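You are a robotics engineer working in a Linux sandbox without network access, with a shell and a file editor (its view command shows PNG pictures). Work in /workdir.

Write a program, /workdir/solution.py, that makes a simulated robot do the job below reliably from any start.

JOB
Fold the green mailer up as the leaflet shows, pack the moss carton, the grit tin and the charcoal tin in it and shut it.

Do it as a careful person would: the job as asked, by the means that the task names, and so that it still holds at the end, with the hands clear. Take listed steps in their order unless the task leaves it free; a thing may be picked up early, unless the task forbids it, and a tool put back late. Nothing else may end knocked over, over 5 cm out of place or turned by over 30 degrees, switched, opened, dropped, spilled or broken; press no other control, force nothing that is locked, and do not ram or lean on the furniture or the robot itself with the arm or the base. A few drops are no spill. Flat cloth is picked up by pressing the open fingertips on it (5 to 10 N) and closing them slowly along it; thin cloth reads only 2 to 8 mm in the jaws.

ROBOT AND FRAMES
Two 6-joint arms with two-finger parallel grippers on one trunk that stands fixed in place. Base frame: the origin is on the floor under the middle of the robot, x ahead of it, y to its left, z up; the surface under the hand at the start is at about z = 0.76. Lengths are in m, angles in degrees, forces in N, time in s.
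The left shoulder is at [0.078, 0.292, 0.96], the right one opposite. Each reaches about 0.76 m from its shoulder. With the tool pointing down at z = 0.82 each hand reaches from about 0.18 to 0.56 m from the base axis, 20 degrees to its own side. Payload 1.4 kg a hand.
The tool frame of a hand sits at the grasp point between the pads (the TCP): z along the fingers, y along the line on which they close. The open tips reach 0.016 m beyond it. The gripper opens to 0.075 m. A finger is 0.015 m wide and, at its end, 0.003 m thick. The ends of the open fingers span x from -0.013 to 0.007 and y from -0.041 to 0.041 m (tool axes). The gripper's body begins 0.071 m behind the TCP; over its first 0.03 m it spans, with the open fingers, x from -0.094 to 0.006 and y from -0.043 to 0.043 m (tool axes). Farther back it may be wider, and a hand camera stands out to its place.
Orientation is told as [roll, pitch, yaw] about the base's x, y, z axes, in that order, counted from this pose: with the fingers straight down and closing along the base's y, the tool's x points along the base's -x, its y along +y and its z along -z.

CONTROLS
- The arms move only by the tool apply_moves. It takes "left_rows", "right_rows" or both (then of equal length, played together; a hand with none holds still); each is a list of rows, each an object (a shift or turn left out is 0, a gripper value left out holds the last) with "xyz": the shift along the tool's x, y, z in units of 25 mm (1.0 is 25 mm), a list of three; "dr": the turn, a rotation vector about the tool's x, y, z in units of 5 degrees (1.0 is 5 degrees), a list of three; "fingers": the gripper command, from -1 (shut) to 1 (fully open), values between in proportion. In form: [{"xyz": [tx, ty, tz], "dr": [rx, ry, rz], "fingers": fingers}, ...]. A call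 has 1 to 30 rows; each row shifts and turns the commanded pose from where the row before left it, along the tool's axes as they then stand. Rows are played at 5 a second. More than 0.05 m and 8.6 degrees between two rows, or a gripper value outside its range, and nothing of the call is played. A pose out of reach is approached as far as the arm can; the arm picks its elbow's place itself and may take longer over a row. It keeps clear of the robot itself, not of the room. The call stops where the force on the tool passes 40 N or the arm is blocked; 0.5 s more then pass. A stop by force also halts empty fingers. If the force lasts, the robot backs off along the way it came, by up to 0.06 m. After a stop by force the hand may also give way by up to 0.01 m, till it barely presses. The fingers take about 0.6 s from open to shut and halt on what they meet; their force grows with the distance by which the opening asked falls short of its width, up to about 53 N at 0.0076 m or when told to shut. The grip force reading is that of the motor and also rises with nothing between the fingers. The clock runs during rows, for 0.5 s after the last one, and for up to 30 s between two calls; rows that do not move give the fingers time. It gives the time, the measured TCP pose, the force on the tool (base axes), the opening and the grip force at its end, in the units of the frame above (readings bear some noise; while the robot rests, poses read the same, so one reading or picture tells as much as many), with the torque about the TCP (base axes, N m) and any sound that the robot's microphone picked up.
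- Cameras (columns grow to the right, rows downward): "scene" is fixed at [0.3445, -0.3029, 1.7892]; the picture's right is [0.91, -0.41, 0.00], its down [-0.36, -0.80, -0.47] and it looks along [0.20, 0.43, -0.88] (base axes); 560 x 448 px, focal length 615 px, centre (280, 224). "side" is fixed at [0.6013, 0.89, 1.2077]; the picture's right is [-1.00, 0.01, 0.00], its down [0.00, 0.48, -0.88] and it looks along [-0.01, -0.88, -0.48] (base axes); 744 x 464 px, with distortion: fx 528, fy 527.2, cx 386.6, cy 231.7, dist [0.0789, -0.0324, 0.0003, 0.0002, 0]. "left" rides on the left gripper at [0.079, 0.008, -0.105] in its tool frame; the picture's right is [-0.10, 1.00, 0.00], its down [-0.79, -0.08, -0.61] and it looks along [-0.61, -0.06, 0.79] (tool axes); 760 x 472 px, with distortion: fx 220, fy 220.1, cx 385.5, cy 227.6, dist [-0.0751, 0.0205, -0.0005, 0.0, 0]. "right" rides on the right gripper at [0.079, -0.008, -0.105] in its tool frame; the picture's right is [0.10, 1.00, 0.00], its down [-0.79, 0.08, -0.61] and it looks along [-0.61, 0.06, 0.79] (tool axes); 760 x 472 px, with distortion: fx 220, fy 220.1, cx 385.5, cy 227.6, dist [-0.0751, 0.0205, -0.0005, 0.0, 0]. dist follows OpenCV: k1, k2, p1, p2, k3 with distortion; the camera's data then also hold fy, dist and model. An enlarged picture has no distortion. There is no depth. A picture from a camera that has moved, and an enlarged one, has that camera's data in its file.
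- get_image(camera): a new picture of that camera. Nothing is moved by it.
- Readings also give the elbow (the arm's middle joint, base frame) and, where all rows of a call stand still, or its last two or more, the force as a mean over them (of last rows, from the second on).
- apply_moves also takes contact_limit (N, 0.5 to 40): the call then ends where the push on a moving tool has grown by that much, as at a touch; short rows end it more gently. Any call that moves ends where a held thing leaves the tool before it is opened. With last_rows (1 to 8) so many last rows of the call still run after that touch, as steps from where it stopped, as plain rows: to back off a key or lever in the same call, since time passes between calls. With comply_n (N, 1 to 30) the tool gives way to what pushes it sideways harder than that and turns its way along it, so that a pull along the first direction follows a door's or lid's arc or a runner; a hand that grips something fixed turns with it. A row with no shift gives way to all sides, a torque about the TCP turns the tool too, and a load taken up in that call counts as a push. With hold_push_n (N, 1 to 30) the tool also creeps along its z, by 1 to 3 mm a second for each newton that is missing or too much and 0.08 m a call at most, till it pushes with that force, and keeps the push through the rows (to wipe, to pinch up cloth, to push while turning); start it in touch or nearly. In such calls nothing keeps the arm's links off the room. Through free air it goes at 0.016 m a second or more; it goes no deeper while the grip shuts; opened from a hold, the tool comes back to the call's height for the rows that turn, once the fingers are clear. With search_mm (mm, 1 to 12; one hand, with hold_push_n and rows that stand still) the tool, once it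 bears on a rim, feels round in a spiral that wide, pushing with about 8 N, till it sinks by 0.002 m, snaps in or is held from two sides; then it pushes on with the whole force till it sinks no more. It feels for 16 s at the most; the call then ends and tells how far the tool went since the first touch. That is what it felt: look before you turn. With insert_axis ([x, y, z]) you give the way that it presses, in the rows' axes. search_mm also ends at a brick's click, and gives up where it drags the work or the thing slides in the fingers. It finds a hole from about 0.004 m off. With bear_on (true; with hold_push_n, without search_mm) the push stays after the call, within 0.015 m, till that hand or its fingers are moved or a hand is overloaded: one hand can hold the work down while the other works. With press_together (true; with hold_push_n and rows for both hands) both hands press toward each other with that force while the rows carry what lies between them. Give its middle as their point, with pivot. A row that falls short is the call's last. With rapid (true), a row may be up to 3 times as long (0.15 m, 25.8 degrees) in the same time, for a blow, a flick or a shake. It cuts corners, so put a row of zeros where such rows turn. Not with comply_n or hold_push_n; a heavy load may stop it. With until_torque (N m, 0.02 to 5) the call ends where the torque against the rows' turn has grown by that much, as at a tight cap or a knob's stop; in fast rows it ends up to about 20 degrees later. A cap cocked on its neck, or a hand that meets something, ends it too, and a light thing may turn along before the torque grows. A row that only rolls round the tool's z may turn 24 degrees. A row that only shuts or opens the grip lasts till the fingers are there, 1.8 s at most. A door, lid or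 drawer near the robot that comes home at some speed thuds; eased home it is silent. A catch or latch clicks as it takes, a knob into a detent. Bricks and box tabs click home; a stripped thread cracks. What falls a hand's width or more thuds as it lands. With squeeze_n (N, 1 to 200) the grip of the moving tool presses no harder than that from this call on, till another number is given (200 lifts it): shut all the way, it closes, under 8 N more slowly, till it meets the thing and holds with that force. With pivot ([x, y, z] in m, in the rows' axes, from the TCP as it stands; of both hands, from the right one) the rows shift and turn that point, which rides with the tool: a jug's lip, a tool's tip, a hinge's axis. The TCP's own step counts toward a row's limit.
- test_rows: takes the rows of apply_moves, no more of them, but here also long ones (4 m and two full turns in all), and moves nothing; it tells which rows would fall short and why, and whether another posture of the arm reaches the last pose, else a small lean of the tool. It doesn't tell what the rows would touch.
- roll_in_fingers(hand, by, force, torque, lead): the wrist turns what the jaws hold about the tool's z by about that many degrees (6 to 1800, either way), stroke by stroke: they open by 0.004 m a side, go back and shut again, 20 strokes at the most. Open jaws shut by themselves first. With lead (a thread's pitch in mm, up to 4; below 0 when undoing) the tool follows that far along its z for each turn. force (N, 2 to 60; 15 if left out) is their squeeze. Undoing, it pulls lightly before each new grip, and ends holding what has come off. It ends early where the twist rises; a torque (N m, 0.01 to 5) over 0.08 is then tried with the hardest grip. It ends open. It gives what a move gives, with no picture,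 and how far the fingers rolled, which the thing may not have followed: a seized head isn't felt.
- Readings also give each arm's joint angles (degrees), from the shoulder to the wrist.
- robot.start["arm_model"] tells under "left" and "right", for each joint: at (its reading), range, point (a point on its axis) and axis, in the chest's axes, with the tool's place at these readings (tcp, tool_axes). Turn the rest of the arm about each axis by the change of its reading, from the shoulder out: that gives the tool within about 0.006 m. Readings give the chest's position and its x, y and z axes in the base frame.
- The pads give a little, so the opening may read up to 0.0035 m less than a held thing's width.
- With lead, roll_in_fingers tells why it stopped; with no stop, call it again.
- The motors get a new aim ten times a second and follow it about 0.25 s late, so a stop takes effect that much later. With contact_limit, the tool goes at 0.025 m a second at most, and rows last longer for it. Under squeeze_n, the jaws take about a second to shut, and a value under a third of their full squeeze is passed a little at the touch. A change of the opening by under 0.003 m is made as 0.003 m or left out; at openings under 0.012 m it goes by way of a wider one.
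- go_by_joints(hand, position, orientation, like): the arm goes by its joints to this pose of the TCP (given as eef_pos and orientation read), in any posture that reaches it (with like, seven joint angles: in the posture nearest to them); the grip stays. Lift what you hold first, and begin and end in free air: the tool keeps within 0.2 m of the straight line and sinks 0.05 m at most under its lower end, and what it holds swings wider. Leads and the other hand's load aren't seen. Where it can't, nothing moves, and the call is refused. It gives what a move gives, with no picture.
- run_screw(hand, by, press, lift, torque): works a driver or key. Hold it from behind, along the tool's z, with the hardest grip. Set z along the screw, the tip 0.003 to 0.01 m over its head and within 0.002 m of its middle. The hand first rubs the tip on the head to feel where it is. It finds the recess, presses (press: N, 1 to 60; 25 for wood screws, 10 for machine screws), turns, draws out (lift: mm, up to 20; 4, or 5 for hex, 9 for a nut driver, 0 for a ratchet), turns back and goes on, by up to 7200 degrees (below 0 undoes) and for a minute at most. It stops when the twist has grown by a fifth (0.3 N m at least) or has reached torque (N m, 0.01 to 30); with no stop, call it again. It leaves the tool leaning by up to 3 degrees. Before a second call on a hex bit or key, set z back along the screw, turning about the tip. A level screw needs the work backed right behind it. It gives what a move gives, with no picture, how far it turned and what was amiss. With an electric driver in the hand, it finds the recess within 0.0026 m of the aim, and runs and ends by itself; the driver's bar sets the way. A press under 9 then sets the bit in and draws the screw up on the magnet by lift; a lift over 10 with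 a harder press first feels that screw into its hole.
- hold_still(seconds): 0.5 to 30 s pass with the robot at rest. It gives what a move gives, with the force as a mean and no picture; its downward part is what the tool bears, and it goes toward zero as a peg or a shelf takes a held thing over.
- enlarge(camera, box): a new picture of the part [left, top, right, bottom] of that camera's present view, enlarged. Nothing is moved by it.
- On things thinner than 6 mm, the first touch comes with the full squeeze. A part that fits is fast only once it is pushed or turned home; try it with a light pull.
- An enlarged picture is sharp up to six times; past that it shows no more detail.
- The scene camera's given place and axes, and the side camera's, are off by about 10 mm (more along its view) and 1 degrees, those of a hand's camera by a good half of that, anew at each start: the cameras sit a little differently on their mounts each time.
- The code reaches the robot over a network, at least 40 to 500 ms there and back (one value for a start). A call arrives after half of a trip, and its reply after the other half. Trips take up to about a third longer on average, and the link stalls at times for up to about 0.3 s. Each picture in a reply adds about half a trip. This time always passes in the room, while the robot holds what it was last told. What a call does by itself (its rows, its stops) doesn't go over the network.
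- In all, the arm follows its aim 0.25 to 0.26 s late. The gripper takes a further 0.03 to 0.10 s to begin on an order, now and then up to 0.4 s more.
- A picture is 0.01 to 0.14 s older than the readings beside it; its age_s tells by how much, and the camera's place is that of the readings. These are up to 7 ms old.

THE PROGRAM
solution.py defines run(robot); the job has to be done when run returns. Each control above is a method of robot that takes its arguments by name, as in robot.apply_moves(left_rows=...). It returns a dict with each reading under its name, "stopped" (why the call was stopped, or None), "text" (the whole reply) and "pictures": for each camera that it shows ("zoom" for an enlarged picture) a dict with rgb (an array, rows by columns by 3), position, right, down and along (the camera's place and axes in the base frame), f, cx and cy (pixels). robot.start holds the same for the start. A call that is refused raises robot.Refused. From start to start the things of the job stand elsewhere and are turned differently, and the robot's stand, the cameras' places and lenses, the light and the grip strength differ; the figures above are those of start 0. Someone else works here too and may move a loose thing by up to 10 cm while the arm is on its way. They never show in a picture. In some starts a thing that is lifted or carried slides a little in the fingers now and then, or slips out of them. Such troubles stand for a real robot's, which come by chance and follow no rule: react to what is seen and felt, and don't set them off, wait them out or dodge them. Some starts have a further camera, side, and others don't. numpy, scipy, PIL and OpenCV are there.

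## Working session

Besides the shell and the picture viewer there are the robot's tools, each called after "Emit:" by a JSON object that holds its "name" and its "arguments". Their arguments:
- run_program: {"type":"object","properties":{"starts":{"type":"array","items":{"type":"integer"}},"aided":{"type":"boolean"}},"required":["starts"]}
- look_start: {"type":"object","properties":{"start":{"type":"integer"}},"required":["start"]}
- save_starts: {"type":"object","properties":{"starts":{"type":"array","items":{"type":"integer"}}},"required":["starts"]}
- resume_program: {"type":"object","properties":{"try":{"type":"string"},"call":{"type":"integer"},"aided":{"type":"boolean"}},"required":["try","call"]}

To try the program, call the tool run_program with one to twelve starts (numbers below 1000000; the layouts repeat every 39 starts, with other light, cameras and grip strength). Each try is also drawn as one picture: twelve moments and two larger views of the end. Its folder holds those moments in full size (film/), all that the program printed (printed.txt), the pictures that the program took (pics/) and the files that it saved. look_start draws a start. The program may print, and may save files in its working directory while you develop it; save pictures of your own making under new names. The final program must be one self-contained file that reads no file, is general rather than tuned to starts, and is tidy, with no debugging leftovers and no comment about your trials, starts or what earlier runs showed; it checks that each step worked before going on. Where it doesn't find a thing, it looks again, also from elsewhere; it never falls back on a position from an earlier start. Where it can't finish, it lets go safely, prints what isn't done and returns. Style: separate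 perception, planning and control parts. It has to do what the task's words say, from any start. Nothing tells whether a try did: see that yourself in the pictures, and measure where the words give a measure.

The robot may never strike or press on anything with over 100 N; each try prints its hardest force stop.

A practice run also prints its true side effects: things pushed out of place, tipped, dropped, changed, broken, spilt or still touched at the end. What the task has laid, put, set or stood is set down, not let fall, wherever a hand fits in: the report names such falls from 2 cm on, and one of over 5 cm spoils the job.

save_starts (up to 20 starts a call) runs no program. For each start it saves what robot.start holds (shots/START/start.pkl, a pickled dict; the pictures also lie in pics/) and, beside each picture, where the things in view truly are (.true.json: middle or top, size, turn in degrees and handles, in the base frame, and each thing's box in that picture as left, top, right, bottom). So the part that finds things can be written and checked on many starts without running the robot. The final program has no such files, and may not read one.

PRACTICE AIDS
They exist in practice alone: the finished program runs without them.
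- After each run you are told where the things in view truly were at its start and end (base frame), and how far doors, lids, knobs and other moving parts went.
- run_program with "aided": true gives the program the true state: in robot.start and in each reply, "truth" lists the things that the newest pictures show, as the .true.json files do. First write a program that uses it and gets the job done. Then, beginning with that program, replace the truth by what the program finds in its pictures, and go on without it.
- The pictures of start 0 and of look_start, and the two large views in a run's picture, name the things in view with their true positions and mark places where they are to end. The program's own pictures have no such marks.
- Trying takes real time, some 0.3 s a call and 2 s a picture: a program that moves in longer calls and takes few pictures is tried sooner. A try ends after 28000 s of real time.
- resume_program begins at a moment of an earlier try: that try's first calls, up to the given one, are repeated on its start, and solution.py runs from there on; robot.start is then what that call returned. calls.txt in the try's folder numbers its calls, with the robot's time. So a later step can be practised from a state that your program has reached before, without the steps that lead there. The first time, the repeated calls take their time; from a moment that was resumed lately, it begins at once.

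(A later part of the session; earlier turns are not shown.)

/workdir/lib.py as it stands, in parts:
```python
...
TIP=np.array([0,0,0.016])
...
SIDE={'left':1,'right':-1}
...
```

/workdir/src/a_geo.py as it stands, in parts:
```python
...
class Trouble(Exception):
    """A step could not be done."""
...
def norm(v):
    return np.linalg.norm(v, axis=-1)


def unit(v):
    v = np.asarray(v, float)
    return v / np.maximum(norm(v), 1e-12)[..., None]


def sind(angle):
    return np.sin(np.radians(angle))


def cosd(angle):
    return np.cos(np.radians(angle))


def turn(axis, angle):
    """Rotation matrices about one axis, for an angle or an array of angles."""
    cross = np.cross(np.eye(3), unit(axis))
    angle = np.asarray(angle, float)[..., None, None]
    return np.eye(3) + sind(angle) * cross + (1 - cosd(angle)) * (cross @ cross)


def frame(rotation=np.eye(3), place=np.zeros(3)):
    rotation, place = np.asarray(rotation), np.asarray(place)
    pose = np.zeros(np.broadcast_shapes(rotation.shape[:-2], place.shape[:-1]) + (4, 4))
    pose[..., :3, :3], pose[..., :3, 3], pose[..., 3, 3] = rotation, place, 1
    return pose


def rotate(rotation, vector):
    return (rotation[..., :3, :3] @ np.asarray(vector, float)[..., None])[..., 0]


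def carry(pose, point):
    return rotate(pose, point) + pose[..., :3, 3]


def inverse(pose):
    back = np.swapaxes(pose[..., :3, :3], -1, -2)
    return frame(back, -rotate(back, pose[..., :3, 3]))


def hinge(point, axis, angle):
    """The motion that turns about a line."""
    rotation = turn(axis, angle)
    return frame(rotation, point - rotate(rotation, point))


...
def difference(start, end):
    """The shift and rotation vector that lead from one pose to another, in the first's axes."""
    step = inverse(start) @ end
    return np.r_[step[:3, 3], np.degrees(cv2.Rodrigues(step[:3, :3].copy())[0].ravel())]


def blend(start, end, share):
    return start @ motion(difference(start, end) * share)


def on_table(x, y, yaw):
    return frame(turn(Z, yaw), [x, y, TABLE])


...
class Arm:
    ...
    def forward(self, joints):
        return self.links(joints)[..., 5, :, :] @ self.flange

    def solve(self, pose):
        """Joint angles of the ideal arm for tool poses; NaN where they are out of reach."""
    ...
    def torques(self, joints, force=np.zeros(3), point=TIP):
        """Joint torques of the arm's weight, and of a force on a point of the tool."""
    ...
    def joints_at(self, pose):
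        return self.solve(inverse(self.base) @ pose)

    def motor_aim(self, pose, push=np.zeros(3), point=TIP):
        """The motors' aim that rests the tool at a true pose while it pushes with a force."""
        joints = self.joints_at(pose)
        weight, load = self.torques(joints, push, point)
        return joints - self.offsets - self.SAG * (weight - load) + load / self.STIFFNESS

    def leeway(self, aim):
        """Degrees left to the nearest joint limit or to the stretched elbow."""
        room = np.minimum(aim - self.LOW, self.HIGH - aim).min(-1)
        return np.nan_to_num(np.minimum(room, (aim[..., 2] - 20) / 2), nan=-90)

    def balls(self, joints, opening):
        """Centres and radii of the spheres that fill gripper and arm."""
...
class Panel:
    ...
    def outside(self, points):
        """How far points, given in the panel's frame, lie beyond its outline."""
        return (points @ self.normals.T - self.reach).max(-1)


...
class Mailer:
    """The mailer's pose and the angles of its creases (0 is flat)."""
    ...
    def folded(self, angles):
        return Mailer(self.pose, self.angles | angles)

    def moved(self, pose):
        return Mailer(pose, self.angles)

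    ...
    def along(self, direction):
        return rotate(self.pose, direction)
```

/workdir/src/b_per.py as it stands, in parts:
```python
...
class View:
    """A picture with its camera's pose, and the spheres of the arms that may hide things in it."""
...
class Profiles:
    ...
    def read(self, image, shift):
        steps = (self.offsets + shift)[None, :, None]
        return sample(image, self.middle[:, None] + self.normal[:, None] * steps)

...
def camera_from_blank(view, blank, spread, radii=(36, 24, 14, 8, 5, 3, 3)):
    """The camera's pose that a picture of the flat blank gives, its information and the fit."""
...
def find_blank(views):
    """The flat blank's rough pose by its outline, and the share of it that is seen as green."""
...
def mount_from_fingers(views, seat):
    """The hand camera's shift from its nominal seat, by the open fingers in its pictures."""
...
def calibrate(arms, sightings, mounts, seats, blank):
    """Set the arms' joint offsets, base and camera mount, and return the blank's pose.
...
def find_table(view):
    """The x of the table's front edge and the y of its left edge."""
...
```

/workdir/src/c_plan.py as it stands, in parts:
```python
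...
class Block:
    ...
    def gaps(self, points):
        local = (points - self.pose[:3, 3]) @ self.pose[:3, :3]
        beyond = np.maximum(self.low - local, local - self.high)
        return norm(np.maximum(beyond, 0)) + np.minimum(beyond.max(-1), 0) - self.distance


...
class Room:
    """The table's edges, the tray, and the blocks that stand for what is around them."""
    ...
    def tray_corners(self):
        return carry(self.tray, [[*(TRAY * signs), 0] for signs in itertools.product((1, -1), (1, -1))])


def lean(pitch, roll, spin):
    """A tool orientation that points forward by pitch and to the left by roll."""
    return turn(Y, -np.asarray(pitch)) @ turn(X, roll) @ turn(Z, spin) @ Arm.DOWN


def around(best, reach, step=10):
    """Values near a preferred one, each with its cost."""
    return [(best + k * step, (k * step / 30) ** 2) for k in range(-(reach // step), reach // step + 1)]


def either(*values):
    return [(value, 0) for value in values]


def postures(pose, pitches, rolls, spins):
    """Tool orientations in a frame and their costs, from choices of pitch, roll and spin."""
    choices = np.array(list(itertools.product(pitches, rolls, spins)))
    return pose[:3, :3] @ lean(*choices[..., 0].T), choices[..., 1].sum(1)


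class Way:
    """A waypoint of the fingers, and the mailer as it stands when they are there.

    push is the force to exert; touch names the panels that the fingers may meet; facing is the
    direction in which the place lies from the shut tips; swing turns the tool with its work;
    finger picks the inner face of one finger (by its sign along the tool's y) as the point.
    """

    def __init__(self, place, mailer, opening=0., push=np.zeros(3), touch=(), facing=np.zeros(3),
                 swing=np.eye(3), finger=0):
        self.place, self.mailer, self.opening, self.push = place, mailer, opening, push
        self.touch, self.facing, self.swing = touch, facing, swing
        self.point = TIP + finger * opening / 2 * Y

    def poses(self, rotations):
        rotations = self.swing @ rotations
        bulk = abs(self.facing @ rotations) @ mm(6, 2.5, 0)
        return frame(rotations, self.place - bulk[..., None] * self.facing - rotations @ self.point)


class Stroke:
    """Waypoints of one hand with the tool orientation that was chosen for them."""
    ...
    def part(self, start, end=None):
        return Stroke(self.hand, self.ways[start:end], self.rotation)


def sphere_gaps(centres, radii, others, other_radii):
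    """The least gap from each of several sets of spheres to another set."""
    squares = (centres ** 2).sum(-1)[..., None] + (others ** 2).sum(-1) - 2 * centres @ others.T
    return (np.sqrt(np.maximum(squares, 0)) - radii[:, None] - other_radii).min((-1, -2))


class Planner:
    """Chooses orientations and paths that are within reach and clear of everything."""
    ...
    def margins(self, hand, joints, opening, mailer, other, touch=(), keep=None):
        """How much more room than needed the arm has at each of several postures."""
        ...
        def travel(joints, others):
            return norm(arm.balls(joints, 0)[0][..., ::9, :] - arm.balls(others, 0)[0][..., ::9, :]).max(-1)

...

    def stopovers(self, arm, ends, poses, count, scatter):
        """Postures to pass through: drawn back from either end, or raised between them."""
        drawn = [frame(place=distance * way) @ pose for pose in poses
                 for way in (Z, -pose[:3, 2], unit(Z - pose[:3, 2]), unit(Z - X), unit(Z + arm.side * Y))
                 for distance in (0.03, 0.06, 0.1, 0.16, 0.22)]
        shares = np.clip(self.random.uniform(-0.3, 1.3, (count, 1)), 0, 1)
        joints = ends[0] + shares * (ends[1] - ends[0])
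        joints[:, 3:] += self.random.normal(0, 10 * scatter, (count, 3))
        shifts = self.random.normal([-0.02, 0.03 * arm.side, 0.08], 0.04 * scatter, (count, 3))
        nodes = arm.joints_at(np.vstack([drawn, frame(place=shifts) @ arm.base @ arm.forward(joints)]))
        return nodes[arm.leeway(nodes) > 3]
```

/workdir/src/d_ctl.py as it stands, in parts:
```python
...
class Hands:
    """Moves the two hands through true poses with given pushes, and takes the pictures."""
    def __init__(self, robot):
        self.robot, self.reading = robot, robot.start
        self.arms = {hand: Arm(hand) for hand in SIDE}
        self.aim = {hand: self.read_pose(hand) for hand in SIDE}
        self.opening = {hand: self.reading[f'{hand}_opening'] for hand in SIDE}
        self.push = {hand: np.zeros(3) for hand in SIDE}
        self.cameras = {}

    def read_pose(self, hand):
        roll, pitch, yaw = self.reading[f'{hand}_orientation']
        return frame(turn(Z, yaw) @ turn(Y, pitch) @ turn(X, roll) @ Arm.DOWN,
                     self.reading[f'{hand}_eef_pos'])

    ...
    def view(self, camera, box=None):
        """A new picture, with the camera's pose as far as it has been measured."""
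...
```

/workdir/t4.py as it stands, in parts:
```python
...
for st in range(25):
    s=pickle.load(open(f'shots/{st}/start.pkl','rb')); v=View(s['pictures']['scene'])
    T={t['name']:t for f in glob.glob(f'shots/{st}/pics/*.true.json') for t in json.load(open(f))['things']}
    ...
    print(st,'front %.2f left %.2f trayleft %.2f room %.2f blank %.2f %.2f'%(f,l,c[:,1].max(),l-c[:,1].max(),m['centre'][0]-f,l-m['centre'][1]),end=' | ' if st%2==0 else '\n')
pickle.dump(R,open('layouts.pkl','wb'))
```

```bash
cd /workdir && python3 - <<'E'
s=open('src/c_plan.py').read()
s=s.replace('''    finger picks the inner face of one finger (by its sign along the tool's y) as the point.
''','''    point is the part of the tool that is meant.
''').replace("swing=np.eye(3), finger=0):","swing=np.eye(3), point=TIP):").replace('''        self.touch, self.facing, self.swing = touch, facing, swing
        self.point = TIP + finger * opening / 2 * Y
''','''        self.touch, self.facing, self.swing, self.point = touch, facing, swing, point
''')
s+='''

CREASE = 0.55  # N m that one metre of crease takes before it gives
SPRING_BACK = 20
HOLD = 0.026


def resistance(name, radius):
    """The force that bends a panel's crease at a distance from it."""
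    return CREASE * np.ptp(PANELS[name].outline @ PANELS[name].axis) / radius


def press_ways(mailer, spot, force, later=(), opening=0.):
    """Come down on the floor and press on it, clear of the mailer's later states too."""
    place, down = mailer.at(*spot, 3), -Z * (opening == 0)
    return [Way(place + 0.02 * Z, mailer, opening), Way(place, mailer, opening, touch=['floor', 'table'], facing=down),
            *(Way(place, state, opening, -force * Z, ['floor', 'table'], down) for state in (mailer, *later))]


def grip_ways(mailer, place, panels, later=()):
    """Come down over a wall with open fingers, clear of the mailer's later states too."""
    return [Way(place + 0.045 * Z, mailer, HOLD), Way(place, mailer, HOLD, touch=panels),
            *(Way(place, state, touch=panels) for state in (mailer, *later))]


def carry_way(mailer, place, panels, move):
    """The waypoint of a gripping hand after it has moved the mailer."""
    return Way(carry(move, place), mailer.moved(move @ mailer.pose), touch=panels, swing=move[:3, :3])


def fold_ways(mailer, name, spot, goal, follow=0.):
    """Push a panel round its crease with the shut tips, and let it spring back."""
    panel, start = PANELS[name], mailer.angles[name]
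    sense = np.sign(goal - start)
    radius = norm(np.cross(mm(*spot, 0) - panel.point, panel.axis))
    axis = rotate(mailer.frames[name], panel.axis)

    def way(angle, standoff, force):
        state = mailer.folded({name: angle})
        facing = sense * state.frames[name][:3, 2]
        return Way(state.at(*spot, panel=name) - facing * (CARD / 2 + standoff), state, push=force * facing,
                   facing=facing, swing=turn(axis, follow * (angle - (start + goal) / 2)))

    angles = np.linspace(start, goal, int(abs(goal - start) / 18) + 2)
    rest = goal - sense * min(SPRING_BACK, abs(goal - start))
    return [way(start, 0.012, 0), *(way(a, 0, resistance(name, radius) * min(1, abs(a - start) / SPRING_BACK))
                                    for a in angles), way(rest, 0.012, 0)]


def pry_ways(mailer, v, finger, ground):
    """Take the front wall's edge along by the friction of one finger's inner face, and raise it."""
    opening, start = 0.04, mailer.angles['front']
    point = TIP + finger * opening / 2 * Y
    depth = np.clip(64 * sind(start) - ground, 0, 12) if ground > -3 else -ground

    def way(angle, back=0., inward=0., upward=0., lower=depth):
        out, up = mailer.along([-cosd(angle), 0, sind(angle)]), mailer.along([sind(angle), 0, cosd(angle)])
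        edge = mailer.at(-56.5, v, 0) + 0.0642 * out
        place = edge + mailer.along(mm(0.36 * lower - back, 0, -lower + (ground if depth == 0 else 0)))
        return Way(place, mailer.folded({'front': angle}), opening, upward * up - inward * out,
                   ['front', 'left front ear', 'right front ear', 'table'], point=point)

    settle = -1.0 if depth == 0 else 0
    return [way(start, 12, lower=depth - 15), way(start, 12, upward=3 * settle), way(start, 0, 1, settle),
            way(start, 0, 3.5, settle),
            *(way(a, 0, 3.5, 1.8) for a in (start + 2, start + 8, *range(int(start) + 18, 56, 12))),
            way(65, 0, 1, 1.6), way(80, 0, 0, 1.8, depth + 6), way(95, 0, 0, 1.8, depth + 10),
            way(75, 14, lower=depth + 4)]


def heave_ways(mailer, lifted, name, spot, outward, touch, goal):
    """Slip the shut tips under the lifted mailer from one side, and swing a panel up on them."""
    panel = PANELS[name]
    radius = norm(np.cross(mm(*spot, 0) - panel.point, panel.axis))
    under = mailer.at(*spot, 9)
    ways = [Way(under + mailer.along(mm(0, outward, 6)), lifted), Way(under, lifted, touch=touch)]
    for angle in np.linspace(25, goal, 5):
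        state = mailer.folded({name: angle})
        facing = state.frames[name][:3, 2]
        slack = 0.02 * cosd(min(angle, 90))
        ways.append(Way(state.at(*spot, panel=name) - facing * CARD / 2 - slack * Z, state,
                        push=resistance(name, radius) * facing, touch=touch, facing=facing))
    state = mailer.folded({name: goal - SPRING_BACK - 5})
    facing = state.frames[name][:3, 2]
    return ways + [Way(state.at(*spot, panel=name) - facing * 0.02, state, touch=touch, facing=facing)]


def roll_over_ways(mailer, hand, u):
    """Turn an inner wall over with one finger while the other keeps the outer wall up, then pinch."""
    side = SIDE[hand]
    outer, top, inner = touch = [f'{hand} {part}' for part in ('outer', 'top', 'inner')]
    radius = 44

    def way(turned, standoff=0., upright=90.):
        state = mailer.folded({outer: upright, top: min(turned / 2, 90), inner: turned - min(turned / 2, 90)})
        facing = state.frames[inner][:3, 2]
        place = state.at(u, side * (165.2 + radius), -1.5 - standoff, inner)
        across = side * carry(inverse(mailer.pose), place)[1]
        opening = np.clip(0.0975 - across, 0.008, WIDE) if turned > 80 else 0.056
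        return Way(place, state, opening, 1.5 * facing * (standoff == 0), touch,
                   point=TIP - side * opening / 2 * Y)

    return [way(0, 14, mailer.angles[outer]), way(0, 3), *(way(a) for a in (25, 50, 75, 100, 120, 140, 160))]
'''
open('src/c_plan.py','w').write(s)
E
cat > src/e_job.py <<'E'


# ======================================================================================
# The job
# ======================================================================================

PARK = {'left': frame(Arm.DOWN, [0.30, 0.37, 1.02]), 'right': frame(Arm.DOWN, [0.30, -0.35, 1.02])}
FAR_AWAY = Mailer(on_table(5, 0, 0))


class Job:
    def __init__(self, robot):
        self.hands = Hands(robot)
        self.arms = self.hands.arms
        start = {name: View(picture) for name, picture in robot.start['pictures'].items()}
        self.seats = {hand: inverse(self.hands.read_pose(hand)) @ start[hand].pose for hand in SIDE}
        self.planner = Planner(self.arms, Room(*find_table(start['scene'])))
        self.mailer = FAR_AWAY
        self.held = None

    def go(self, hand, pose, opening=None, rest=1):
        """Take a hand to a pose through free air."""
        opening = self.hands.opening[hand] if opening is None else opening
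        start, goal = self.hands.joints(hand), self.arms[hand].joints_at(pose)
        other = self.hands.balls(OTHER[hand])
        for width in (opening, self.hands.opening[hand]):
            path = self.planner.path(hand, start, goal, width, self.mailer, other)
            if path is not None:
                return self.hands.travel(hand, path, width, rest)
        raise Trouble(f'the {hand} hand finds no free way')

    def park(self, hand):
        self.go(hand, PARK[hand])

    def approach(self, stroke):
        self.go(stroke.hand, stroke.poses[0], stroke.ways[0].opening)

    def run_stroke(self, stroke, speed=0.06):
        self.approach(stroke)
        self.hands.follow(stroke, speed=speed)
        self.mailer = stroke.ways[-1].mailer

    def options(self, hand, variants, choices, other=None):
        strokes = [stroke for ways in variants for stroke in self.planner.strokes(hand, ways, choices, other)]
        if not strokes:
            raise Trouble(f'the {hand} hand cannot get at the mailer')
        return sorted(strokes, key=lambda stroke: -stroke.score)

    def choose(self, hand, variants, choices):
        """The best stroke that is clear of the other arm where it stands."""
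        return self.options(hand, variants, choices, self.hands.balls(OTHER[hand]))[0]

    def team(self, works, holds):
        pair = self.planner.pair(works, holds)
        if pair is None:
            raise Trouble('the hands would be in the way of each other')
        return pair

    def survey(self):
        """Find the blank, and measure the arms and cameras against it."""
        for hand in SIDE:
            self.park(hand)
        blank, _ = find_blank([self.hands.view('scene')])
        sightings, mounts = [], {}
        for hand in SIDE:
            views = []
            for pose in self.planner.survey_poses(hand, blank, self.seats[hand], self.hands.balls(OTHER[hand])):
                self.go(hand, pose, WIDE, rest=2)
                views.append(self.hands.view(hand))
                camera, information, fit = camera_from_blank(views[-1], blank, [0.02] * 3 + [3] * 3)
                if fit > 0.5:
                    sightings.append((hand, self.hands.read_pose(hand), camera, information))
            mounts[hand] = mount_from_fingers(views[:3], self.seats[hand])
            self.park(hand)
        self.mailer, self.misfit = calibrate(self.arms, sightings, mounts, self.seats, blank)
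        scene = self.hands.view('scene')
        self.hands.cameras['scene'] = camera_from_blank(scene, self.mailer, [0.015] * 3 + [1.5] * 3, (14, 8, 5, 3, 2))[0]

    def lay_out(self):
        """Slide the blank to where both hands can work on it."""
        room = self.planner.room
        x = np.clip(0.41, room.front + 0.07, room.front + 0.215)
        if 0.1 < x - room.front < 0.155:
            x = room.front + (0.1 if room.front > 0.29 else 0.155)
        goal = on_table(x, room.tray_corners()[:, 1].max() + 0.255, 0)
        for _ in range(5):
            miss = difference(goal, self.mailer.pose)
            if abs(miss[0]) < 0.008 and abs(miss[1]) < 0.012 and abs(miss[5]) < 4:
                return
            ways = press_ways(self.mailer, (20, 0), 6, opening=WIDE)
            for share in np.linspace(0.25, 1, 4):
                pose = blend(self.mailer.pose, goal, share)
                move = pose @ inverse(self.mailer.pose)
                ways.append(Way(carry(move, ways[2].place), Mailer(pose), WIDE, -6 * Z, ['floor', 'table'], swing=move[:3, :3]))
            ways.append(Way(ways[-1].place + 0.02 * Z, Mailer(goal), WIDE, swing=ways[-1].swing))
            self.run_stroke(self.choose('left', [ways], postures(np.eye(4), around(0, 0), around(0, 0), around(0, 90))))
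            self.look()

    def floor_holds(self, hand, later):
        side = SIDE[hand]
        spots = [(u, side * v) for u in (-25, 0, 30) for v in (15, 60)]
        return self.options(hand, [press_ways(self.mailer, spot, 12, later) for spot in spots],
                            postures(self.mailer.pose, around(10, 30, 15), around(-side * 35, 20), around(0, 90, 30)))

    def hold_floor(self, stroke):
        self.approach(stroke)
        self.hands.follow(stroke.part(1, 3))
        self.held = stroke

    def let_go(self):
        stroke, self.held = self.held, None
        self.hands.follow(stroke.part(1, 2), rest=2)
        self.hands.follow(stroke.part(0, 1), rest=0)

    def fold_options(self, hand, name, spots, goal, other=None):
        side = SIDE[hand]
        return self.options(hand, [fold_ways(self.mailer, name, spot, goal) for spot in spots],
                            postures(self.mailer.pose, around(0, 45, 15), around(-side * 30, 30, 15), around(0, 90, 30)), other)

    def fold(self, hand, name, spots, target, slack=4):
        """Overbend a crease until it stays at an angle."""
        spring = SPRING_BACK - 3
        for _ in range(4):
            start = self.mailer.angles[name]
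            if abs(start - target) <= slack:
                return
            goal = target + np.sign(target - start) * spring
            self.run_stroke(self.fold_options(hand, name, spots, goal, self.hands.balls(OTHER[hand]))[0])
            self.look()
            spring = np.clip(abs(goal - self.mailer.angles[name]), 8, 40)

    def raise_front(self):
        for _ in range(4):
            if self.mailer.angles['front'] > 45:
                break
            overhang = self.mailer.at(-120.7, 50)[0] < self.planner.room.front - 0.008
            works = [stroke for spin in (-90, 90) for v in (35, 60) for stroke in self.planner.strokes(
                'left', pry_ways(self.mailer, v, np.sign(spin), -8 if overhang else 1),
                postures(self.mailer.pose, around(20, 10, 5), around(0, 10, 5), either(spin)),
                self.held and self.hands.balls('right'))]
            if self.held is None:
                work, hold = self.team(works, self.floor_holds('right', [self.mailer.folded({'front': 115})]))
                self.park('left')
                self.hold_floor(hold)
            else:
                work = max(works, key=lambda stroke: stroke.score)
            self.run_stroke(work, 0.04)
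            self.look()
        self.fold('left', 'front', [(-110, 40), (-110, 70)], 88)
        self.park('left')
        self.let_go()

    def wall_grips(self, hand, later=(), moves=()):
        side = SIDE[hand]
        variants = []
        for v in (30, 55):
            place, state = self.mailer.at(-56.5, side * v, 36), self.mailer.folded({'front': 90})
            variants.append(grip_ways(state, place, ['front'], later) + [carry_way(state, place, ['front'], m) for m in moves])
        return self.options(hand, variants, postures(self.mailer.pose, either(0), around(-side * 25, 30, 5), either(-90, 90)))

    def hold_wall(self, stroke):
        self.approach(stroke)
        self.hands.follow(stroke.part(0, 2), speed=0.08)
        self.hands.grip(stroke.hand, 0)
        self.held = stroke

    def rolled(self, side, angle, pivot):
        """The motion that raises one side of the mailer."""
        return hinge(self.mailer.at(0, -side * pivot), self.mailer.along(X), side * angle)

    def tilt(self, move):
        way = self.held.ways[2]
        self.hands.follow(Stroke(self.held.hand, [carry_way(way.mailer, way.place, way.touch, move)], self.held.rotation))

    def raise_back(self):
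        roll = self.rolled(1, 14, 130)
        lifted = self.mailer.moved(roll @ self.mailer.pose)
        touch = ['lid', 'left wing', 'tuck']
        works = self.options('left', [heave_ways(self.mailer, lifted, 'back', (u, 72), 75, touch, 90) for u in (216, 200)],
                             postures(self.mailer.pose, around(0, 30), around(-55, 10, 5), around(0, 45, 15)))
        work, hold = self.team(works, self.floor_holds('right', [self.mailer.folded({'back': 110})]))
        _, grip = self.team([work.part(0, 2)], self.wall_grips('right', moves=[roll]))
        self.hold_wall(grip)
        self.approach(work)
        self.tilt(roll)
        self.hands.follow(work.part(0, 2), speed=0.1)
        self.tilt(np.eye(4))
        self.let_go()
        self.hold_floor(hold)
        self.hands.follow(work.part(2), speed=0.1)
        self.mailer = work.ways[-1].mailer
        self.look()
        self.fold('left', 'back', [(110, 70), (130, 70)], 87, 3)
        self.park('left')
        self.let_go()

    def turn_ears(self, hand):
        side = SIDE[hand]
        ears = {f'{hand} front ear': [(-95, side * 128)], f'{hand} back ear': [(95, side * 128)]}
        self.hold_wall(self.wall_grips(OTHER[hand])[0])
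        self.look()
        for name, spots in ears.items():
            self.fold(hand, name, spots, 94, 5)
        self.park(hand)

    def left_ears(self):
        self.turn_ears('left')
        self.let_go()
        self.park('right')

    def right_ears(self):
        self.turn_ears('right')

    def raise_side(self, hand):
        side = SIDE[hand]
        roll = self.rolled(side, 13, 110)
        lifted = self.mailer.moved(roll @ self.mailer.pose)
        touch = [f'{hand} {part}' for part in ('outer', 'top', 'inner')]
        work = self.choose(hand, [heave_ways(self.mailer, lifted, touch[0], (u, side * 200), side * 45, touch, 92) for u in (-10, 10)],
                           postures(self.mailer.pose, around(10, 30), around(-side * 45, 10, 5), around(0, 90, 30)))
        self.approach(work)
        self.tilt(roll)
        self.hands.follow(work.part(0, 2), speed=0.1)
        self.tilt(np.eye(4))
        self.hands.follow(work.part(2), speed=0.1)
        self.mailer = work.ways[-1].mailer
        self.look()

    def roll_over(self, hand):
        side = SIDE[hand]
        work = self.choose(hand, [roll_over_ways(self.mailer, hand, u) for u in (-10, 0, 10)],
                           postures(self.mailer.pose, around(30, 20, 5), around(0, 5, 5), either(0)))
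        self.run_stroke(work)
        self.look()
        self.hands.grip(hand, 0, 6)
        self.look()
        self.hands.grip(hand, 0.03)
        self.look()
        self.mailer = self.mailer.folded({f'{hand} {part}': 90 for part in ('outer', 'top', 'inner')})
        self.park(hand)

    def right_side(self):
        self.raise_side('right')

    def right_over(self):
        self.roll_over('right')

    STEPS = ['survey', 'lay_out', 'raise_front', 'raise_back', 'left_ears', 'right_ears', 'right_side', 'right_over']
E
python3 - <<'E'
s=open('/workdir/src/c_plan.py').read()
s=s.replace('''    def stopovers(self''','''    def survey_poses(self, hand, blank, seat, other, count=6):
        """Poses like those of the work, as unlike as can be, from which a hand sees the blank."""
        arm, draw = self.arms[hand], lambda low, high: self.random.uniform(low, high, 600)
        rotations = lean(draw(-15, 40), -arm.side * draw(-10, 55), draw(-100, 100))
        tips = np.c_[draw(0.32, 0.55), blank.pose[1, 3] + draw(-0.14, 0.14), TABLE + draw(0.07, 0.15)]
        poses = frame(rotations, tips - rotations @ TIP)
        poses = poses[arm.leeway(arm.solve(poses)) > 10]
        poses = poses[self.margins(hand, arm.solve(poses), WIDE, blank, other) > 0.03]
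        rays = unit(carry(inverse(poses @ seat)[:, None], carry(blank.pose, EDGES.points[EDGES.cut][::6])))
        seen = ((abs(rays[..., 0]) < 1.5 * rays[..., 2]) & (abs(rays[..., 1]) < 0.95 * rays[..., 2])).mean(1)
        poses = poses[np.argsort(-seen)[:max(count, len(poses) // 2)]]
        joints = arm.solve(poses) * [1.5, 1, 1, 1, 1, 0.5]
        chosen = [0]
        while len(chosen) < count:
            chosen.append(norm(joints[:, None] - joints[chosen]).min(1).argmax())
        return poses[sorted(chosen, key=lambda i: joints[i, 5])]

    def stopovers(self''')
open('/workdir/src/c_plan.py','w').write(s)
E
cat > fake.py <<'E'
# offline kinematic stand-in: python3 fake.py START [first step]
import sys,pickle,time,traceback
exec(''.join(open(f'src/{f}.py').read() for f in ('a_geo','b_per','c_plan','d_ctl','e_job')))
from scipy.spatial.transform import Rotation as Rot
np.set_printoptions(suppress=True,linewidth=200,precision=1)
L=pickle.load(open('layouts.pkl','rb')); V='-v' in sys.argv
def angles_of(R,m):
    R=m.pose[:3,:3].T@R@Arm.DOWN; a=Rot.from_matrix(R).as_euler('YXZ',degrees=True); return np.round([-a[0],a[1],a[2]]).astype(int).tolist()
class FakeHands(Hands):
    t=0
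    def put(s,h,T,op):
        e=Rot.from_matrix(T[:3,:3]@Arm.DOWN).as_euler('xyz',degrees=True); s.reading=dict(s.reading); s.reading.update({h+'_orientation':e,h+'_eef_pos':T[:3,3],h+'_opening':op})
    def play(s,steps,rest=2,**o):
        s.t+=.2*(max(map(len,steps.values()))+rest)+.8
        for h,a in steps.items():
            for q,op in a:
                T=s.arms[h].forward(q); d=difference(s.aim[h],T); assert norm(d[:3])<.05 and norm(d[3:])<8.6,d
                s.aim[h]=T; s.opening[h]=op
            s.put(h,T,op)
    def follow(s,*st,**k):
        Hands.follow(s,*st,**k)
        for x in st: a=s.arms[x.hand]; q=a.joints_at(x.poses[-1]); s.put(x.hand,a.forward(q-a.SAG*sum(a.torques(q,-x.ways[-1].push))),x.ways[-1].opening)
class FakeJob(Job):
    def look(s,*a,**k): pass
    def survey(s):
        for h in SIDE: s.park(h)
        s.mailer=Mailer(s.lay['blank']); s.planner.room=Room(s.lay['front'],s.lay['left'],s.lay['tray'])
    def approach(s,st):
        if V: print('    ',st.hand[0],np.round(carry(inverse(s.mailer.pose),st.ways[1].place)*1000),angles_of(st.rotation,s.mailer),'m %.1f'%(st.margin*1000))
        s.worst=min(s.worst,st.margin); Job.approach(s,st)
class R: pass
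for st in map(int,sys.argv[1].split(',')):
    r=R(); r.start=pickle.load(open(f'shots/{st}/start.pkl','rb')); j=FakeJob(r); j.hands.__class__=FakeHands; j.lay=L[st]; out=[]
    for name in j.STEPS:
        t=time.time(); j.worst=.099
        if V: print(name)
        try: getattr(j,name)()
        except Trouble as e:
            out.append(f'{name} FAILED {e} @{[f.lineno and f.name for f in traceback.extract_tb(sys.exc_info()[2])][1:]}'); break
        out.append('%s %.0f/%.0fs'%(name,j.worst*1000,time.time()-t))
    print(st,np.round(j.mailer.pose[:2,3]*1000),'%.0fs'%j.hands.t,' '.join(out),flush=True)
E
export OMP_NUM_THREADS=1; python3 fake.py 9 -v
```

```text
survey
lay_out
     l [20.  0.  3.] [0, 0, 1] m 16.8
raise_front
     r [ 30. -60.   3.] [10, 35, 0] m 16.9
     l [-130.   60.   -8.] [10, 0, -90] m 10.1
     l [-72.  70.  53.] [0, -45, -30] m -1.9
raise_back
9 [410. 117.] 47s survey 99/0s lay_out 17/0s raise_front -2/1s raise_back FAILED the left hand cannot get at the mailer @['raise_back', 'options']
```

```bash
cd /workdir && python3 - <<'E'
s=open('fake.py').read()
s=s.replace("class R: pass","""def explain(p,hand,ways,choices,other=None):
    arm=p.arms[hand]; R=choices[0]; T={}
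    for i,w in enumerate(ways):
        P=w.poses(R); q=arm.joints_at(P); T[i,'reach']=np.minimum(arm.leeway(arm.motor_aim(P,w.push,w.point)),arm.leeway(q))/1000-.005
        q=np.nan_to_num(q); c,r=arm.balls(q,w.opening); need=r+p.keep
        for n,b in zip(['table','beam','bench','rtab','leaf','tray'],[p.room.table]+p.room.around+p.room.on_tray):
            T[i,n]=(b.gaps(c)-need)[:,FINGERS if 'table' in w.touch and n in('table','tray') else 0:].min(1)
        for n,f in w.mailer.frames.items():
            l=(c-f[:3,3])@f[:3,:3]; g=np.hypot(np.maximum(PANELS[n].outside(l),0),l[...,2])-CARD/2-need
            if n not in w.touch: T[i,n+'/f']=g[:,:FINGERS].min(1)
            T[i,n]=g[:,FINGERS:].min(1)
        if other is not None: T[i,'arm']=sphere_gaps(c,r,*other)-p.APART
    K=list(T); M=np.array([T[k] for k in K]); b=M.min(0).argmax()
    return 'best %s: '%angles_of(R[b],ways[0].mailer)+' '.join('%d:%s=%.0f'%(*K[i],M[i,b]*1000) for i in np.argsort(M[:,b])[:6])
_st=Planner.strokes; CALLS=[]
def strokes(p,*a):
    CALLS.append(a); return _st(p,*a)
Planner.strokes=strokes
class R: pass""").replace("[1:]}'); break","[1:]}')\n            if V or '-e' in sys.argv:\n                for a in CALLS[-2:]: print('  !',a[0],explain(j.planner,*a))\n            break")
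open('fake.py','w').write(s)
E
export OMP_NUM_THREADS=1; python3 fake.py 9 -e
```

```text
  ! left best [42, -61, 15]: 1:left wing=-12 0:reach=-4 2:left wing=3 0:beam=4 3:left wing=6 1:table=6
  ! left best [42, -61, 60]: 1:left wing=-9 1:left back ear=-2 0:bench=-2 7:left wing=0 0:reach=1 2:left wing=1
9 [410. 117.] 47s survey 99/0s lay_out 17/0s raise_front -2/1s raise_back FAILED the left hand cannot get at the mailer @['raise_back', 'options']
```

```bash
cd /workdir && python3 - <<'E'
s=open('src/e_job.py').read()
s=s.replace("(u, 72), 75, touch, 90) for u in (216, 200)]","(u, 105), 45, touch, 90) for u in (195, 180)]").replace("self.rolled(1, 14, 130)","self.rolled(1, 10, 130)")
open('src/e_job.py','w').write(s)
E
export OMP_NUM_THREADS=1; python3 fake.py 9 -v
```

```text
survey
lay_out
     l [20.  0.  3.] [0, 0, 1] m 16.8
raise_front
     r [ 30. -60.   3.] [10, 35, 0] m 16.9
     l [-130.   60.   -8.] [10, 0, -90] m 10.1
     l [-72.  70.  53.] [0, -45, -30] m -1.9
raise_back
  ! right best [-20, 45, 60]: 3:back/f=-13 3:lid=-12 3:lid/f=-9 3:right wing=-2 3:back=-0 1:reach=4
  ! right best [-20, 45, 30]: 3:back/f=-10 3:right back ear/f=-10 3:lid/f=-1 3:right back ear=-1 3:right wing=0 3:right wing/f=1
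9 [410. 117.] 47s survey 99/0s lay_out 17/0s raise_front -2/1s raise_back FAILED the right hand cannot get at the mailer @['raise_back', 'floor_holds', 'options']
```

```bash
cd /workdir && python3 - <<'E'
s=open('src/e_job.py').read()
s=s.replace("""for u in (-25, 0, 30) for v in (15, 60)]""","for u in (-25, -10, 20) for v in (15, 60)]").replace("around(10, 30, 15), around(-side * 35, 20), around(0, 90, 30)))","around(10, 24, 8), around(-side * 25, 30), around(0, 110, 22)))")
open('src/e_job.py','w').write(s)
s=open('fake.py').read().replace("CALLS[-2:]","CALLS[-int(sys.argv[-1]) if sys.argv[-1].isdigit() else -2:]")
open('fake.py','w').write(s)
E
export OMP_NUM_THREADS=1; python3 fake.py 9 -v 6
```

```text
survey
lay_out
     l [20.  0.  3.] [0, 0, 1] m 16.8
raise_front
     r [ 20. -60.   3.] [10, 25, 0] m 19.2
     l [-130.   60.   -8.] [10, -5, -90] m 10.4
     l [-72.  70.  53.] [0, -45, -30] m -1.9
raise_back
  ! right best [34, 5, 88]: 0:front/f=-10 1:front/f=-9 2:front/f=-9 3:front/f=-9 2:front=-4 1:front=-4
  ! right best [34, 5, 88]: 0:front/f=-10 1:front/f=-9 2:front/f=-9 3:front/f=-9 2:front=-4 1:front=-4
  ! right best [34, 25, 66]: 1:front/f=-14 2:front/f=-14 3:front/f=-14 3:tuck=-13 2:front=-9 3:front=-9
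  ! right best [34, 55, -44]: 2:right inner=-6 1:right inner=-6 3:right inner=-6 3:right back ear/f=-6 1:right top=-4 3:right top=-4
  ! right best [34, -5, 88]: 1:front=-14 2:front=-14 3:front=-14 3:lid=-13 3:tuck=-9 3:left wing=-7
  ! right best [34, 25, -88]: 3:right wing=-11 2:right front ear=-8 3:right front ear=-8 1:right front ear=-8 0:reach=-7 1:reach=-7
9 [410. 117.] 47s survey 99/0s lay_out 17/0s raise_front -2/1s raise_back FAILED the right hand cannot get at the mailer @['raise_back', 'floor_holds', 'options']
```

```bash
cd /workdir && python3 - <<'E'
s=open('src/e_job.py').read()
s=s.replace("""for u in (-25, -10, 20) for v in (15, 60)]""","for u in (-25, -10, 20) for v in (20, 65)]").replace("around(10, 24, 8), around(-side * 25, 30), around(0, 110, 22)))","around(20, 30), around(-side * 25, 30), around(0, 110, 22)))")
s=s.replace("""        self.fold('left', 'front', [(-110, 40), (-110, 70)], 88)
""","""        self.fold('left', 'front', [(-110, 40), (-110, 70)], 60, 8)
""").replace("{'front': 115}","{'front': 85}")
s=s.replace('''    def wall_grips(self, hand, later=(), moves=()):
        side = SIDE[hand]
        variants = []
        for v in (30, 55):
            place, state = self.mailer.at(-56.5, side * v, 36), self.mailer.folded({'front': 90})
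            variants.append(grip_ways(state, place, ['front'], later) + [carry_way(state, place, ['front'], m) for m in moves])
''','''    def wall_grips(self, hand, angles=(), moves=()):
        side = SIDE[hand]
        variants = []
        for v in (30, 55):
            ways = front_grip_ways(self.mailer, side * v, angles)
            variants.append(ways + [carried(ways[-1], move) for move in moves])
''')
s=s.replace('''        way = self.held.ways[2]
        self.hands.follow(Stroke(self.held.hand, [carry_way(way.mailer, way.place, way.touch, move)], self.held.rotation))
''','''        self.hands.follow(Stroke(self.held.hand, [carried(self.hold_way, move)], self.held.rotation))
''').replace('''    def hold_wall(self, stroke):
        self.approach(stroke)
        self.hands.follow(stroke.part(0, 2), speed=0.08)
        self.hands.grip(stroke.hand, 0)
        self.held = stroke
''','''    def hold_wall(self, stroke, turns=0):
        self.approach(stroke)
        self.hands.follow(stroke.part(0, 2), speed=0.08)
        self.hands.grip(stroke.hand, 0)
        self.hands.follow(stroke.part(2, 3 + turns))
        self.held, self.hold_way = stroke, stroke.ways[2 + turns]
        self.mailer = self.hold_way.mailer
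''').replace('''        self.hold_wall(self.wall_grips(OTHER[hand])[0])
''','''        angles = (105, 90) if self.mailer.angles['front'] < 80 else (90,)
        self.hold_wall(self.wall_grips(OTHER[hand], angles)[0], len(angles))
''').replace('''        self.hands.follow(stroke.part(1, 2), rest=2)
        self.hands.follow(stroke.part(0, 1), rest=0)
''','''        way = self.hold_way
        loose = Way(way.place, way.mailer, stroke.ways[0].opening, facing=way.facing, swing=way.swing)
        clear = Way(way.place + way.swing @ stroke.ways[0].swing.T @ (stroke.ways[0].place - stroke.ways[1].place), way.mailer, loose.opening, swing=way.swing)
        self.hands.follow(Stroke(stroke.hand, [loose], stroke.rotation), rest=3)
        self.hands.follow(Stroke(stroke.hand, [clear], stroke.rotation), speed=0.1, rest=0)
''').replace('''        self.hands.follow(stroke.part(1, 3))
        self.held = stroke
''','''        self.hands.follow(stroke.part(1, 3))
        self.held, self.hold_way = stroke, stroke.ways[2]
''').replace('''        self.let_go()
        self.hold_floor(hold)
''','''        self.let_go()
        self.mailer = flat
        self.hold_floor(hold)
''').replace("        roll = self.rolled(1, 10, 130)\n","        flat, roll = self.mailer, self.rolled(1, 10, 130)\n")
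open('src/e_job.py','w').write(s)
s=open('src/c_plan.py').read()
a=s.index('def grip_ways'); b=s.index('def fold_ways')
s=s[:a]+'''def front_grip_ways(mailer, v, angles=()):
    """Come down over the front wall, grip it and turn it to the given angles."""
    def way(angle, height=36, opening=0., state=None):
        turned = mailer.folded({'front': angle})
        return Way(turned.at(-56.5 - height, v, 0, 'front'), state or turned, opening, touch=['front'] * (height < 60),
                   swing=turn(mailer.along(Y), angle - 90))

    start = mailer.angles['front']
    taken = start + np.clip(90 - start, -5, 10)
    return [way(taken, 78, HOLD, mailer), way(taken, 36, HOLD), way(taken), *map(way, angles)]


def carried(way, move):
    """The waypoint of a gripping hand after it has moved the mailer."""
    return Way(carry(move, way.place), way.mailer.moved(move @ way.mailer.pose), touch=way.touch,
               swing=move[:3, :3] @ way.swing)


'''+s[b:]
s=s.replace("way(65, 0, 1, 1.6), way(80, 0, 0, 1.8, depth + 6), way(95, 0, 0, 1.8, depth + 10),\n            way(75, 14, lower=depth + 4)]","way(65, 0, 2, 1.6), way(78, 0, 1, 1.6), way(58, 14, lower=depth + 2)]")
open('src/c_plan.py','w').write(s)
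E
export OMP_NUM_THREADS=1; python3 fake.py 9 -v 6
```

```text
survey
lay_out
     l [20.  0.  3.] [0, 0, 1] m 16.8
raise_front
     r [ 20. -65.   3.] [20, 25, 0] m 18.5
     l [-130.   60.   -8.] [10, -5, -90] m 10.4
raise_back
     r [-70. -30.  35.] [0, 25, 90] m 12.5
     l [195. 105.   9.] [30, -45, -15] m 5.8
     r [-10. -20.   3.] [50, 25, 0] m -1.4
  ! right best [40, -5, 88]: 3:lid=1 3:tuck=3 1:front=4 2:front=4 3:front=4 3:left wing=6
  ! right best [40, 45, 88]: 2:right inner=2 1:right inner=2 3:right inner=2 1:table=5 2:table=5 3:table=5
  ! right best [0, 0, 90]: 0:front/f=14 1:reach=21 2:reach=21 0:reach=21 2:beam=23 1:beam=23
  ! right best [0, 0, 90]: 0:front/f=14 1:beam=23 2:beam=23 3:right front ear/f=24 2:right front ear/f=24 1:reach=26
  ! left best [45, -30, -90]: 4:left wing=-10 5:left wing/f=-7 4:lid/f=-5 4:left wing/f=-5 5:back/f=-4 5:lid/f=-4
  ! left best [45, -30, -90]: 4:left wing=-10 5:left wing/f=-7 4:lid/f=-5 4:left wing/f=-5 5:lid/f=-4 0:lid/f=-4
9 [410. 117.] 71s survey 99/0s lay_out 17/0s raise_front 10/1s raise_back FAILED the left hand cannot get at the mailer @['raise_back', 'fold', 'fold_options', 'options']
```

```bash
cd /workdir && python3 - <<'E'
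s=open('src/c_plan.py').read()
a=s.index('def fold_ways'); b=s.index('def pry_ways')
s=s[:a]+'''def fold_ways(mailer, name, spot, goal, touch=(), sag=0.):
    """Push a panel round its crease with the shut tips, and let it spring back.

    Where the fingers' flanks may touch the panels, the tips pass lower by up to sag.
    """
    panel, start = PANELS[name], mailer.angles[name]
    sense = np.sign(goal - start)
    radius = norm(np.cross(mm(*spot, 0) - panel.point, panel.axis))

    def way(angle, standoff, force):
        state = mailer.folded({name: angle})
        facing = sense * state.frames[name][:3, 2]
        place = state.at(*spot, panel=name) - facing * (CARD / 2 + standoff) - sag * cosd(min(angle, 90)) * Z
        return Way(place, state, push=force * facing, touch=touch, facing=facing)

    angles = np.linspace(start, goal, int(abs(goal - start) / 18) + 2)
    rest = goal - sense * min(SPRING_BACK, abs(goal - start))
    standoff = 0.012 + sag
    return [way(start, standoff, 0),
            *(way(a, 0, resistance(name, radius) * min(1, abs(a - start) / SPRING_BACK)) for a in angles),
            way(rest, standoff, 0)]


'''+s[b:]
a=s.index('def heave_ways'); b=s.index('def roll_over_ways')
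s=s[:a]+'''def heave_ways(mailer, lifted, name, spot, goal, touch):
    """Slip the shut tips under the lifted mailer from one side, and swing a panel up on them."""
    under = mailer.at(*spot, 9)
    return [Way(under + mailer.along(mm(0, 45 * np.sign(spot[1]), 6)), lifted), Way(under, lifted, touch=touch),
            *fold_ways(mailer.folded({name: 5}), name, spot, goal, touch, 0.02)[2:]]


'''+s[b:]
open('src/c_plan.py','w').write(s)
s=open('src/e_job.py').read()
s=s.replace("(u, 105), 45, touch, 90) for u in (195, 180)]","(u, 105), 100, touch) for u in (190, 175)]").replace("(u, side * 200), side * 45, touch, 92)","(u, side * 200), 95, touch)")
s=s.replace("room.tray_corners()[:, 1].max() + 0.255, 0)","room.tray_corners()[:, 1].max() + 0.255, 12)")
s=s.replace('''        self.fold('left', 'back', [(110, 70), (130, 70)], 87, 3)
''','''        pushed = 100
        for _ in range(3):
            if self.mailer.angles['back'] > 83:
                break
            pushed += 87 - self.mailer.angles['back']
            self.run_stroke(self.choose('left', [fold_ways(self.mailer, 'back', (u, 105), pushed, touch, 0.02) for u in (190, 175)], flat_hand))
            self.look()
''').replace('''                             postures(self.mailer.pose, around(0, 30), around(-55, 10, 5), around(0, 45, 15)))
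''','''                             flat_hand)
''').replace('''        touch = ['lid', 'left wing', 'tuck']
''','''        touch = ['lid', 'left wing', 'tuck']
        flat_hand = postures(self.mailer.pose, around(0, 30), around(-55, 10, 5), around(0, 45, 15))
''')
open('src/e_job.py','w').write(s)
E
export OMP_NUM_THREADS=1; python3 fake.py 9 -v 2
```

```text
survey
lay_out
     l [20.  0.  3.] [0, 0, 1] m 16.8
raise_front
     r [ 20. -65.   3.] [20, 35, 0] m 17.4
     l [-130.   35.   -8.] [10, -5, -90] m 10.7
raise_back
     r [-70. -30.  35.] [0, 25, 90] m 12.5
     l [175. 105.   9.] [10, -45, -30] m 6.5
     r [-10. -65.   3.] [50, 25, 0] m -1.4
     l [ 81. 105. 129.] [0, -55, 0] m 20.6
left_ears
  ! right best [0, 55, 90]: 3:right wing=-12 3:lid=-10 3:tuck=-5 4:right front ear/f=0 3:right front ear/f=0 2:right front ear/f=0
  ! right best [0, 50, -90]: 4:right front ear/f=-6 2:right front ear/f=-6 3:right front ear/f=-6 4:right front ear=-6 3:right front ear=-6 1:right front ear=-6
9 [410. 117.] 85s survey 99/0s lay_out 17/0s raise_front 11/1s raise_back -1/1s left_ears FAILED the right hand cannot get at the mailer @['left_ears', 'turn_ears', 'wall_grips', 'options']
```

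```bash
cd /workdir && python3 - <<'E'
s=open('src/c_plan.py').read()
s=s.replace("way(65, 0, 2, 1.6), way(78, 0, 1, 1.6), way(58, 14, lower=depth + 2)]","way(65, 0, 1, 1.6), way(80, 0, 0, 1.8, depth + 6), way(95, 0, 0, 1.8, depth + 10),\n            way(103, 0, 0, 1.8, depth + 10), way(82, 14, lower=depth + 4)]")
a=s.index('def press_ways'); b=s.index('def front_grip_ways')
s=s[:a]+'''def press_ways(mailer, spot, force, later=(), opening=0.):
    """Come down on a flat panel and press on it, clear of the mailer's later states too."""
    place, down, touch = mailer.at(*spot, 3), -Z * (opening == 0), ['floor', 'left outer', 'right outer', 'table']
    return [Way(place + 0.02 * Z, mailer, opening), Way(place, mailer, opening, touch=touch, facing=down),
            *(Way(place, state, opening, -force * Z, touch, down) for state in (mailer, *later))]


'''+s[b:]
open('src/c_plan.py','w').write(s)
s=open('src/e_job.py').read()
s=s.replace("[(-110, 40), (-110, 70)], 60, 8)","[(-110, 40), (-110, 70)], 87, 5)").replace("{'front': 85}","{'front': 110}")
a=s.index('    def raise_back'); b=s.index('    def raise_side')
s=s[:a]+'''    def side_holds(self, hand, later=()):
        side = SIDE[hand]
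        return self.options(hand, [press_ways(self.mailer, (u, side * v), 14, later) for u in (-15, 5) for v in (115, 145)],
                            postures(self.mailer.pose, around(10, 30, 15), around(-side * 30, 20), around(0, 90, 30)))

    def raise_back(self):
        flat, roll = self.mailer, self.rolled(1, 10, 130)
        lifted = self.mailer.moved(roll @ self.mailer.pose)
        touch = ['lid', 'left wing', 'tuck']
        flat_hand = postures(self.mailer.pose, around(0, 30), around(-55, 10, 5), around(0, 45, 15))
        works = self.options('left', [heave_ways(self.mailer, lifted, 'back', (u, 105), 82, touch) for u in (190, 175)], flat_hand)
        work, hold = self.team(works, self.floor_holds('right', [self.mailer.folded({'back': 84})]))
        _, grip = self.team([work.part(0, 2)], self.wall_grips('right', moves=[roll]))
        self.hold_wall(grip)
        self.approach(work)
        self.tilt(roll)
        self.hands.follow(work.part(0, 2), speed=0.1)
        self.tilt(np.eye(4))
        self.let_go()
        self.mailer = flat
        self.hold_floor(hold)
        self.hands.follow(work.part(2), speed=0.1)
        self.mailer = work.ways[-1].mailer
        self.let_go()

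    def finish_back(self):
        touch = ['lid', 'left wing', 'tuck']
        flat_hand = postures(self.mailer.pose, around(0, 30), around(-55, 10, 5), around(0, 45, 15))
        self.look()
        self.hold_floor(self.side_holds('right', [self.mailer.folded({'back': 115})])[0])
        pushed = 104
        for _ in range(3):
            if self.mailer.angles['back'] > 83:
                break
            self.run_stroke(self.choose('left', [fold_ways(self.mailer, 'back', (u, 105), pushed, touch, 0.02) for u in (190, 175)], flat_hand))
            self.look()
            pushed += 87 - self.mailer.angles['back']

    def turn_ears(self, hand):
        side = SIDE[hand]
        ears = {f'{hand} front ear': [(-95, side * 128)], f'{hand} back ear': [(95, side * 128)]}
        for name, spots in ears.items():
            self.fold(hand, name, spots, 94, 5)
        self.park(hand)

    def left_ears(self):
        self.turn_ears('left')
        self.let_go()
        self.park('right')

    def right_ears(self):
        self.hold_wall(self.wall_grips('left', (90,), [self.rolled(-1, 13, 110)])[0], 1)
        self.look()
        self.turn_ears('right')

'''+s[b:]
s=s.replace("'raise_back', 'left_ears'","'raise_back', 'finish_back', 'left_ears'")
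open('src/e_job.py','w').write(s)
E
export OMP_NUM_THREADS=1; python3 fake.py 9 -v 2
```

```text
survey
lay_out
     l [20.  0.  3.] [0, 0, 1] m 16.8
raise_front
     r [ 20. -65.   3.] [20, 35, 0] m 15.7
     l [-130.   35.   -8.] [10, -10, -90] m 9.2
raise_back
     r [-56. -30.  37.] [0, 25, 90] m 12.8
     l [175. 105.   9.] [10, -45, -30] m 5.5
     r [ 20. -20.   3.] [40, 15, 0] m 12.0
finish_back
     r [   5. -145.    3.] [25, 30, 0] m 7.8
     l [120. 105. 109.] [0, -55, 0] m 12.0
left_ears
  ! left best [0, -65, -45]: 0:left wing=15 1:left wing=16 0:bench=17 2:reach=18 0:reach=18 1:reach=18
  ! left best [0, -45, 60]: 1:left front ear/f=-2 2:left front ear/f=-2 3:left front ear/f=1 4:left front ear/f=1 5:left front ear/f=2 8:left front ear/f=2
9 [410. 117.] 87s survey 99/0s lay_out 17/0s raise_front 9/1s raise_back 6/1s finish_back 8/1s left_ears FAILED the left hand cannot get at the mailer @['left_ears', 'turn_ears', 'fold', 'fold_options', 'options']
```

```bash
cd /workdir && python3 - <<'E'
s=open('src/c_plan.py').read()
s=s.replace('''class Way:''','''def any_posture():
    """Tool orientations that lean any way, and their costs."""
    choices = [(tilt, heading, spin) for tilt in (0, 15, 30, 40, 50, 60)
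               for heading in range(0, 360, {0: 360, 15: 45}.get(tilt, 20)) for spin in range(-150, 151, 30)]
    tilt, heading, spin = np.array(choices, float).T
    return turn(Z, heading) @ lean(tilt, 0, spin - heading), (tilt / 45) ** 2 + (spin / 150) ** 2


ANY_POSTURE = any_posture()


class Way:''')
s=s.replace('''        return Way(place, state, push=force * facing, touch=touch, facing=facing)
''','''        early = [name] * (standoff == 0 and abs(goal - angle) > 65)
        return Way(place, state, push=force * facing, touch=[*touch, *early], facing=facing)
''').replace("return [way(start, standoff, 0),","return [way(start, standoff + 0.008, 0),")
open('src/c_plan.py','w').write(s)
s=open('src/e_job.py').read()
s=s.replace('''        side = SIDE[hand]
        return self.options(hand, [fold_ways(self.mailer, name, spot, goal) for spot in spots],
                            postures(self.mailer.pose, around(0, 45, 15), around(-side * 30, 30, 15), around(0, 90, 30)), other)
''','''        return self.options(hand, [fold_ways(self.mailer, name, spot, goal) for spot in spots], ANY_POSTURE, other)
''')
open('src/e_job.py','w').write(s)
E
export OMP_NUM_THREADS=1; python3 fake.py 9 -v 2 | tail -n +14
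```

```text
Traceback (most recent call last):
  File "/workdir/fake.py", line 55, in <module>
    try: getattr(j,name)()
         ~~~~~~~~~~~~~~~^^
  File "<string>", line 1282, in raise_back
  File "<string>", line 961, in heave_ways
  File "<string>", line 931, in fold_ways
  File "<string>", line 932, in <genexpr>
  File "<string>", line 925, in way
TypeError: can't multiply sequence by non-int of type 'numpy.bool'
```

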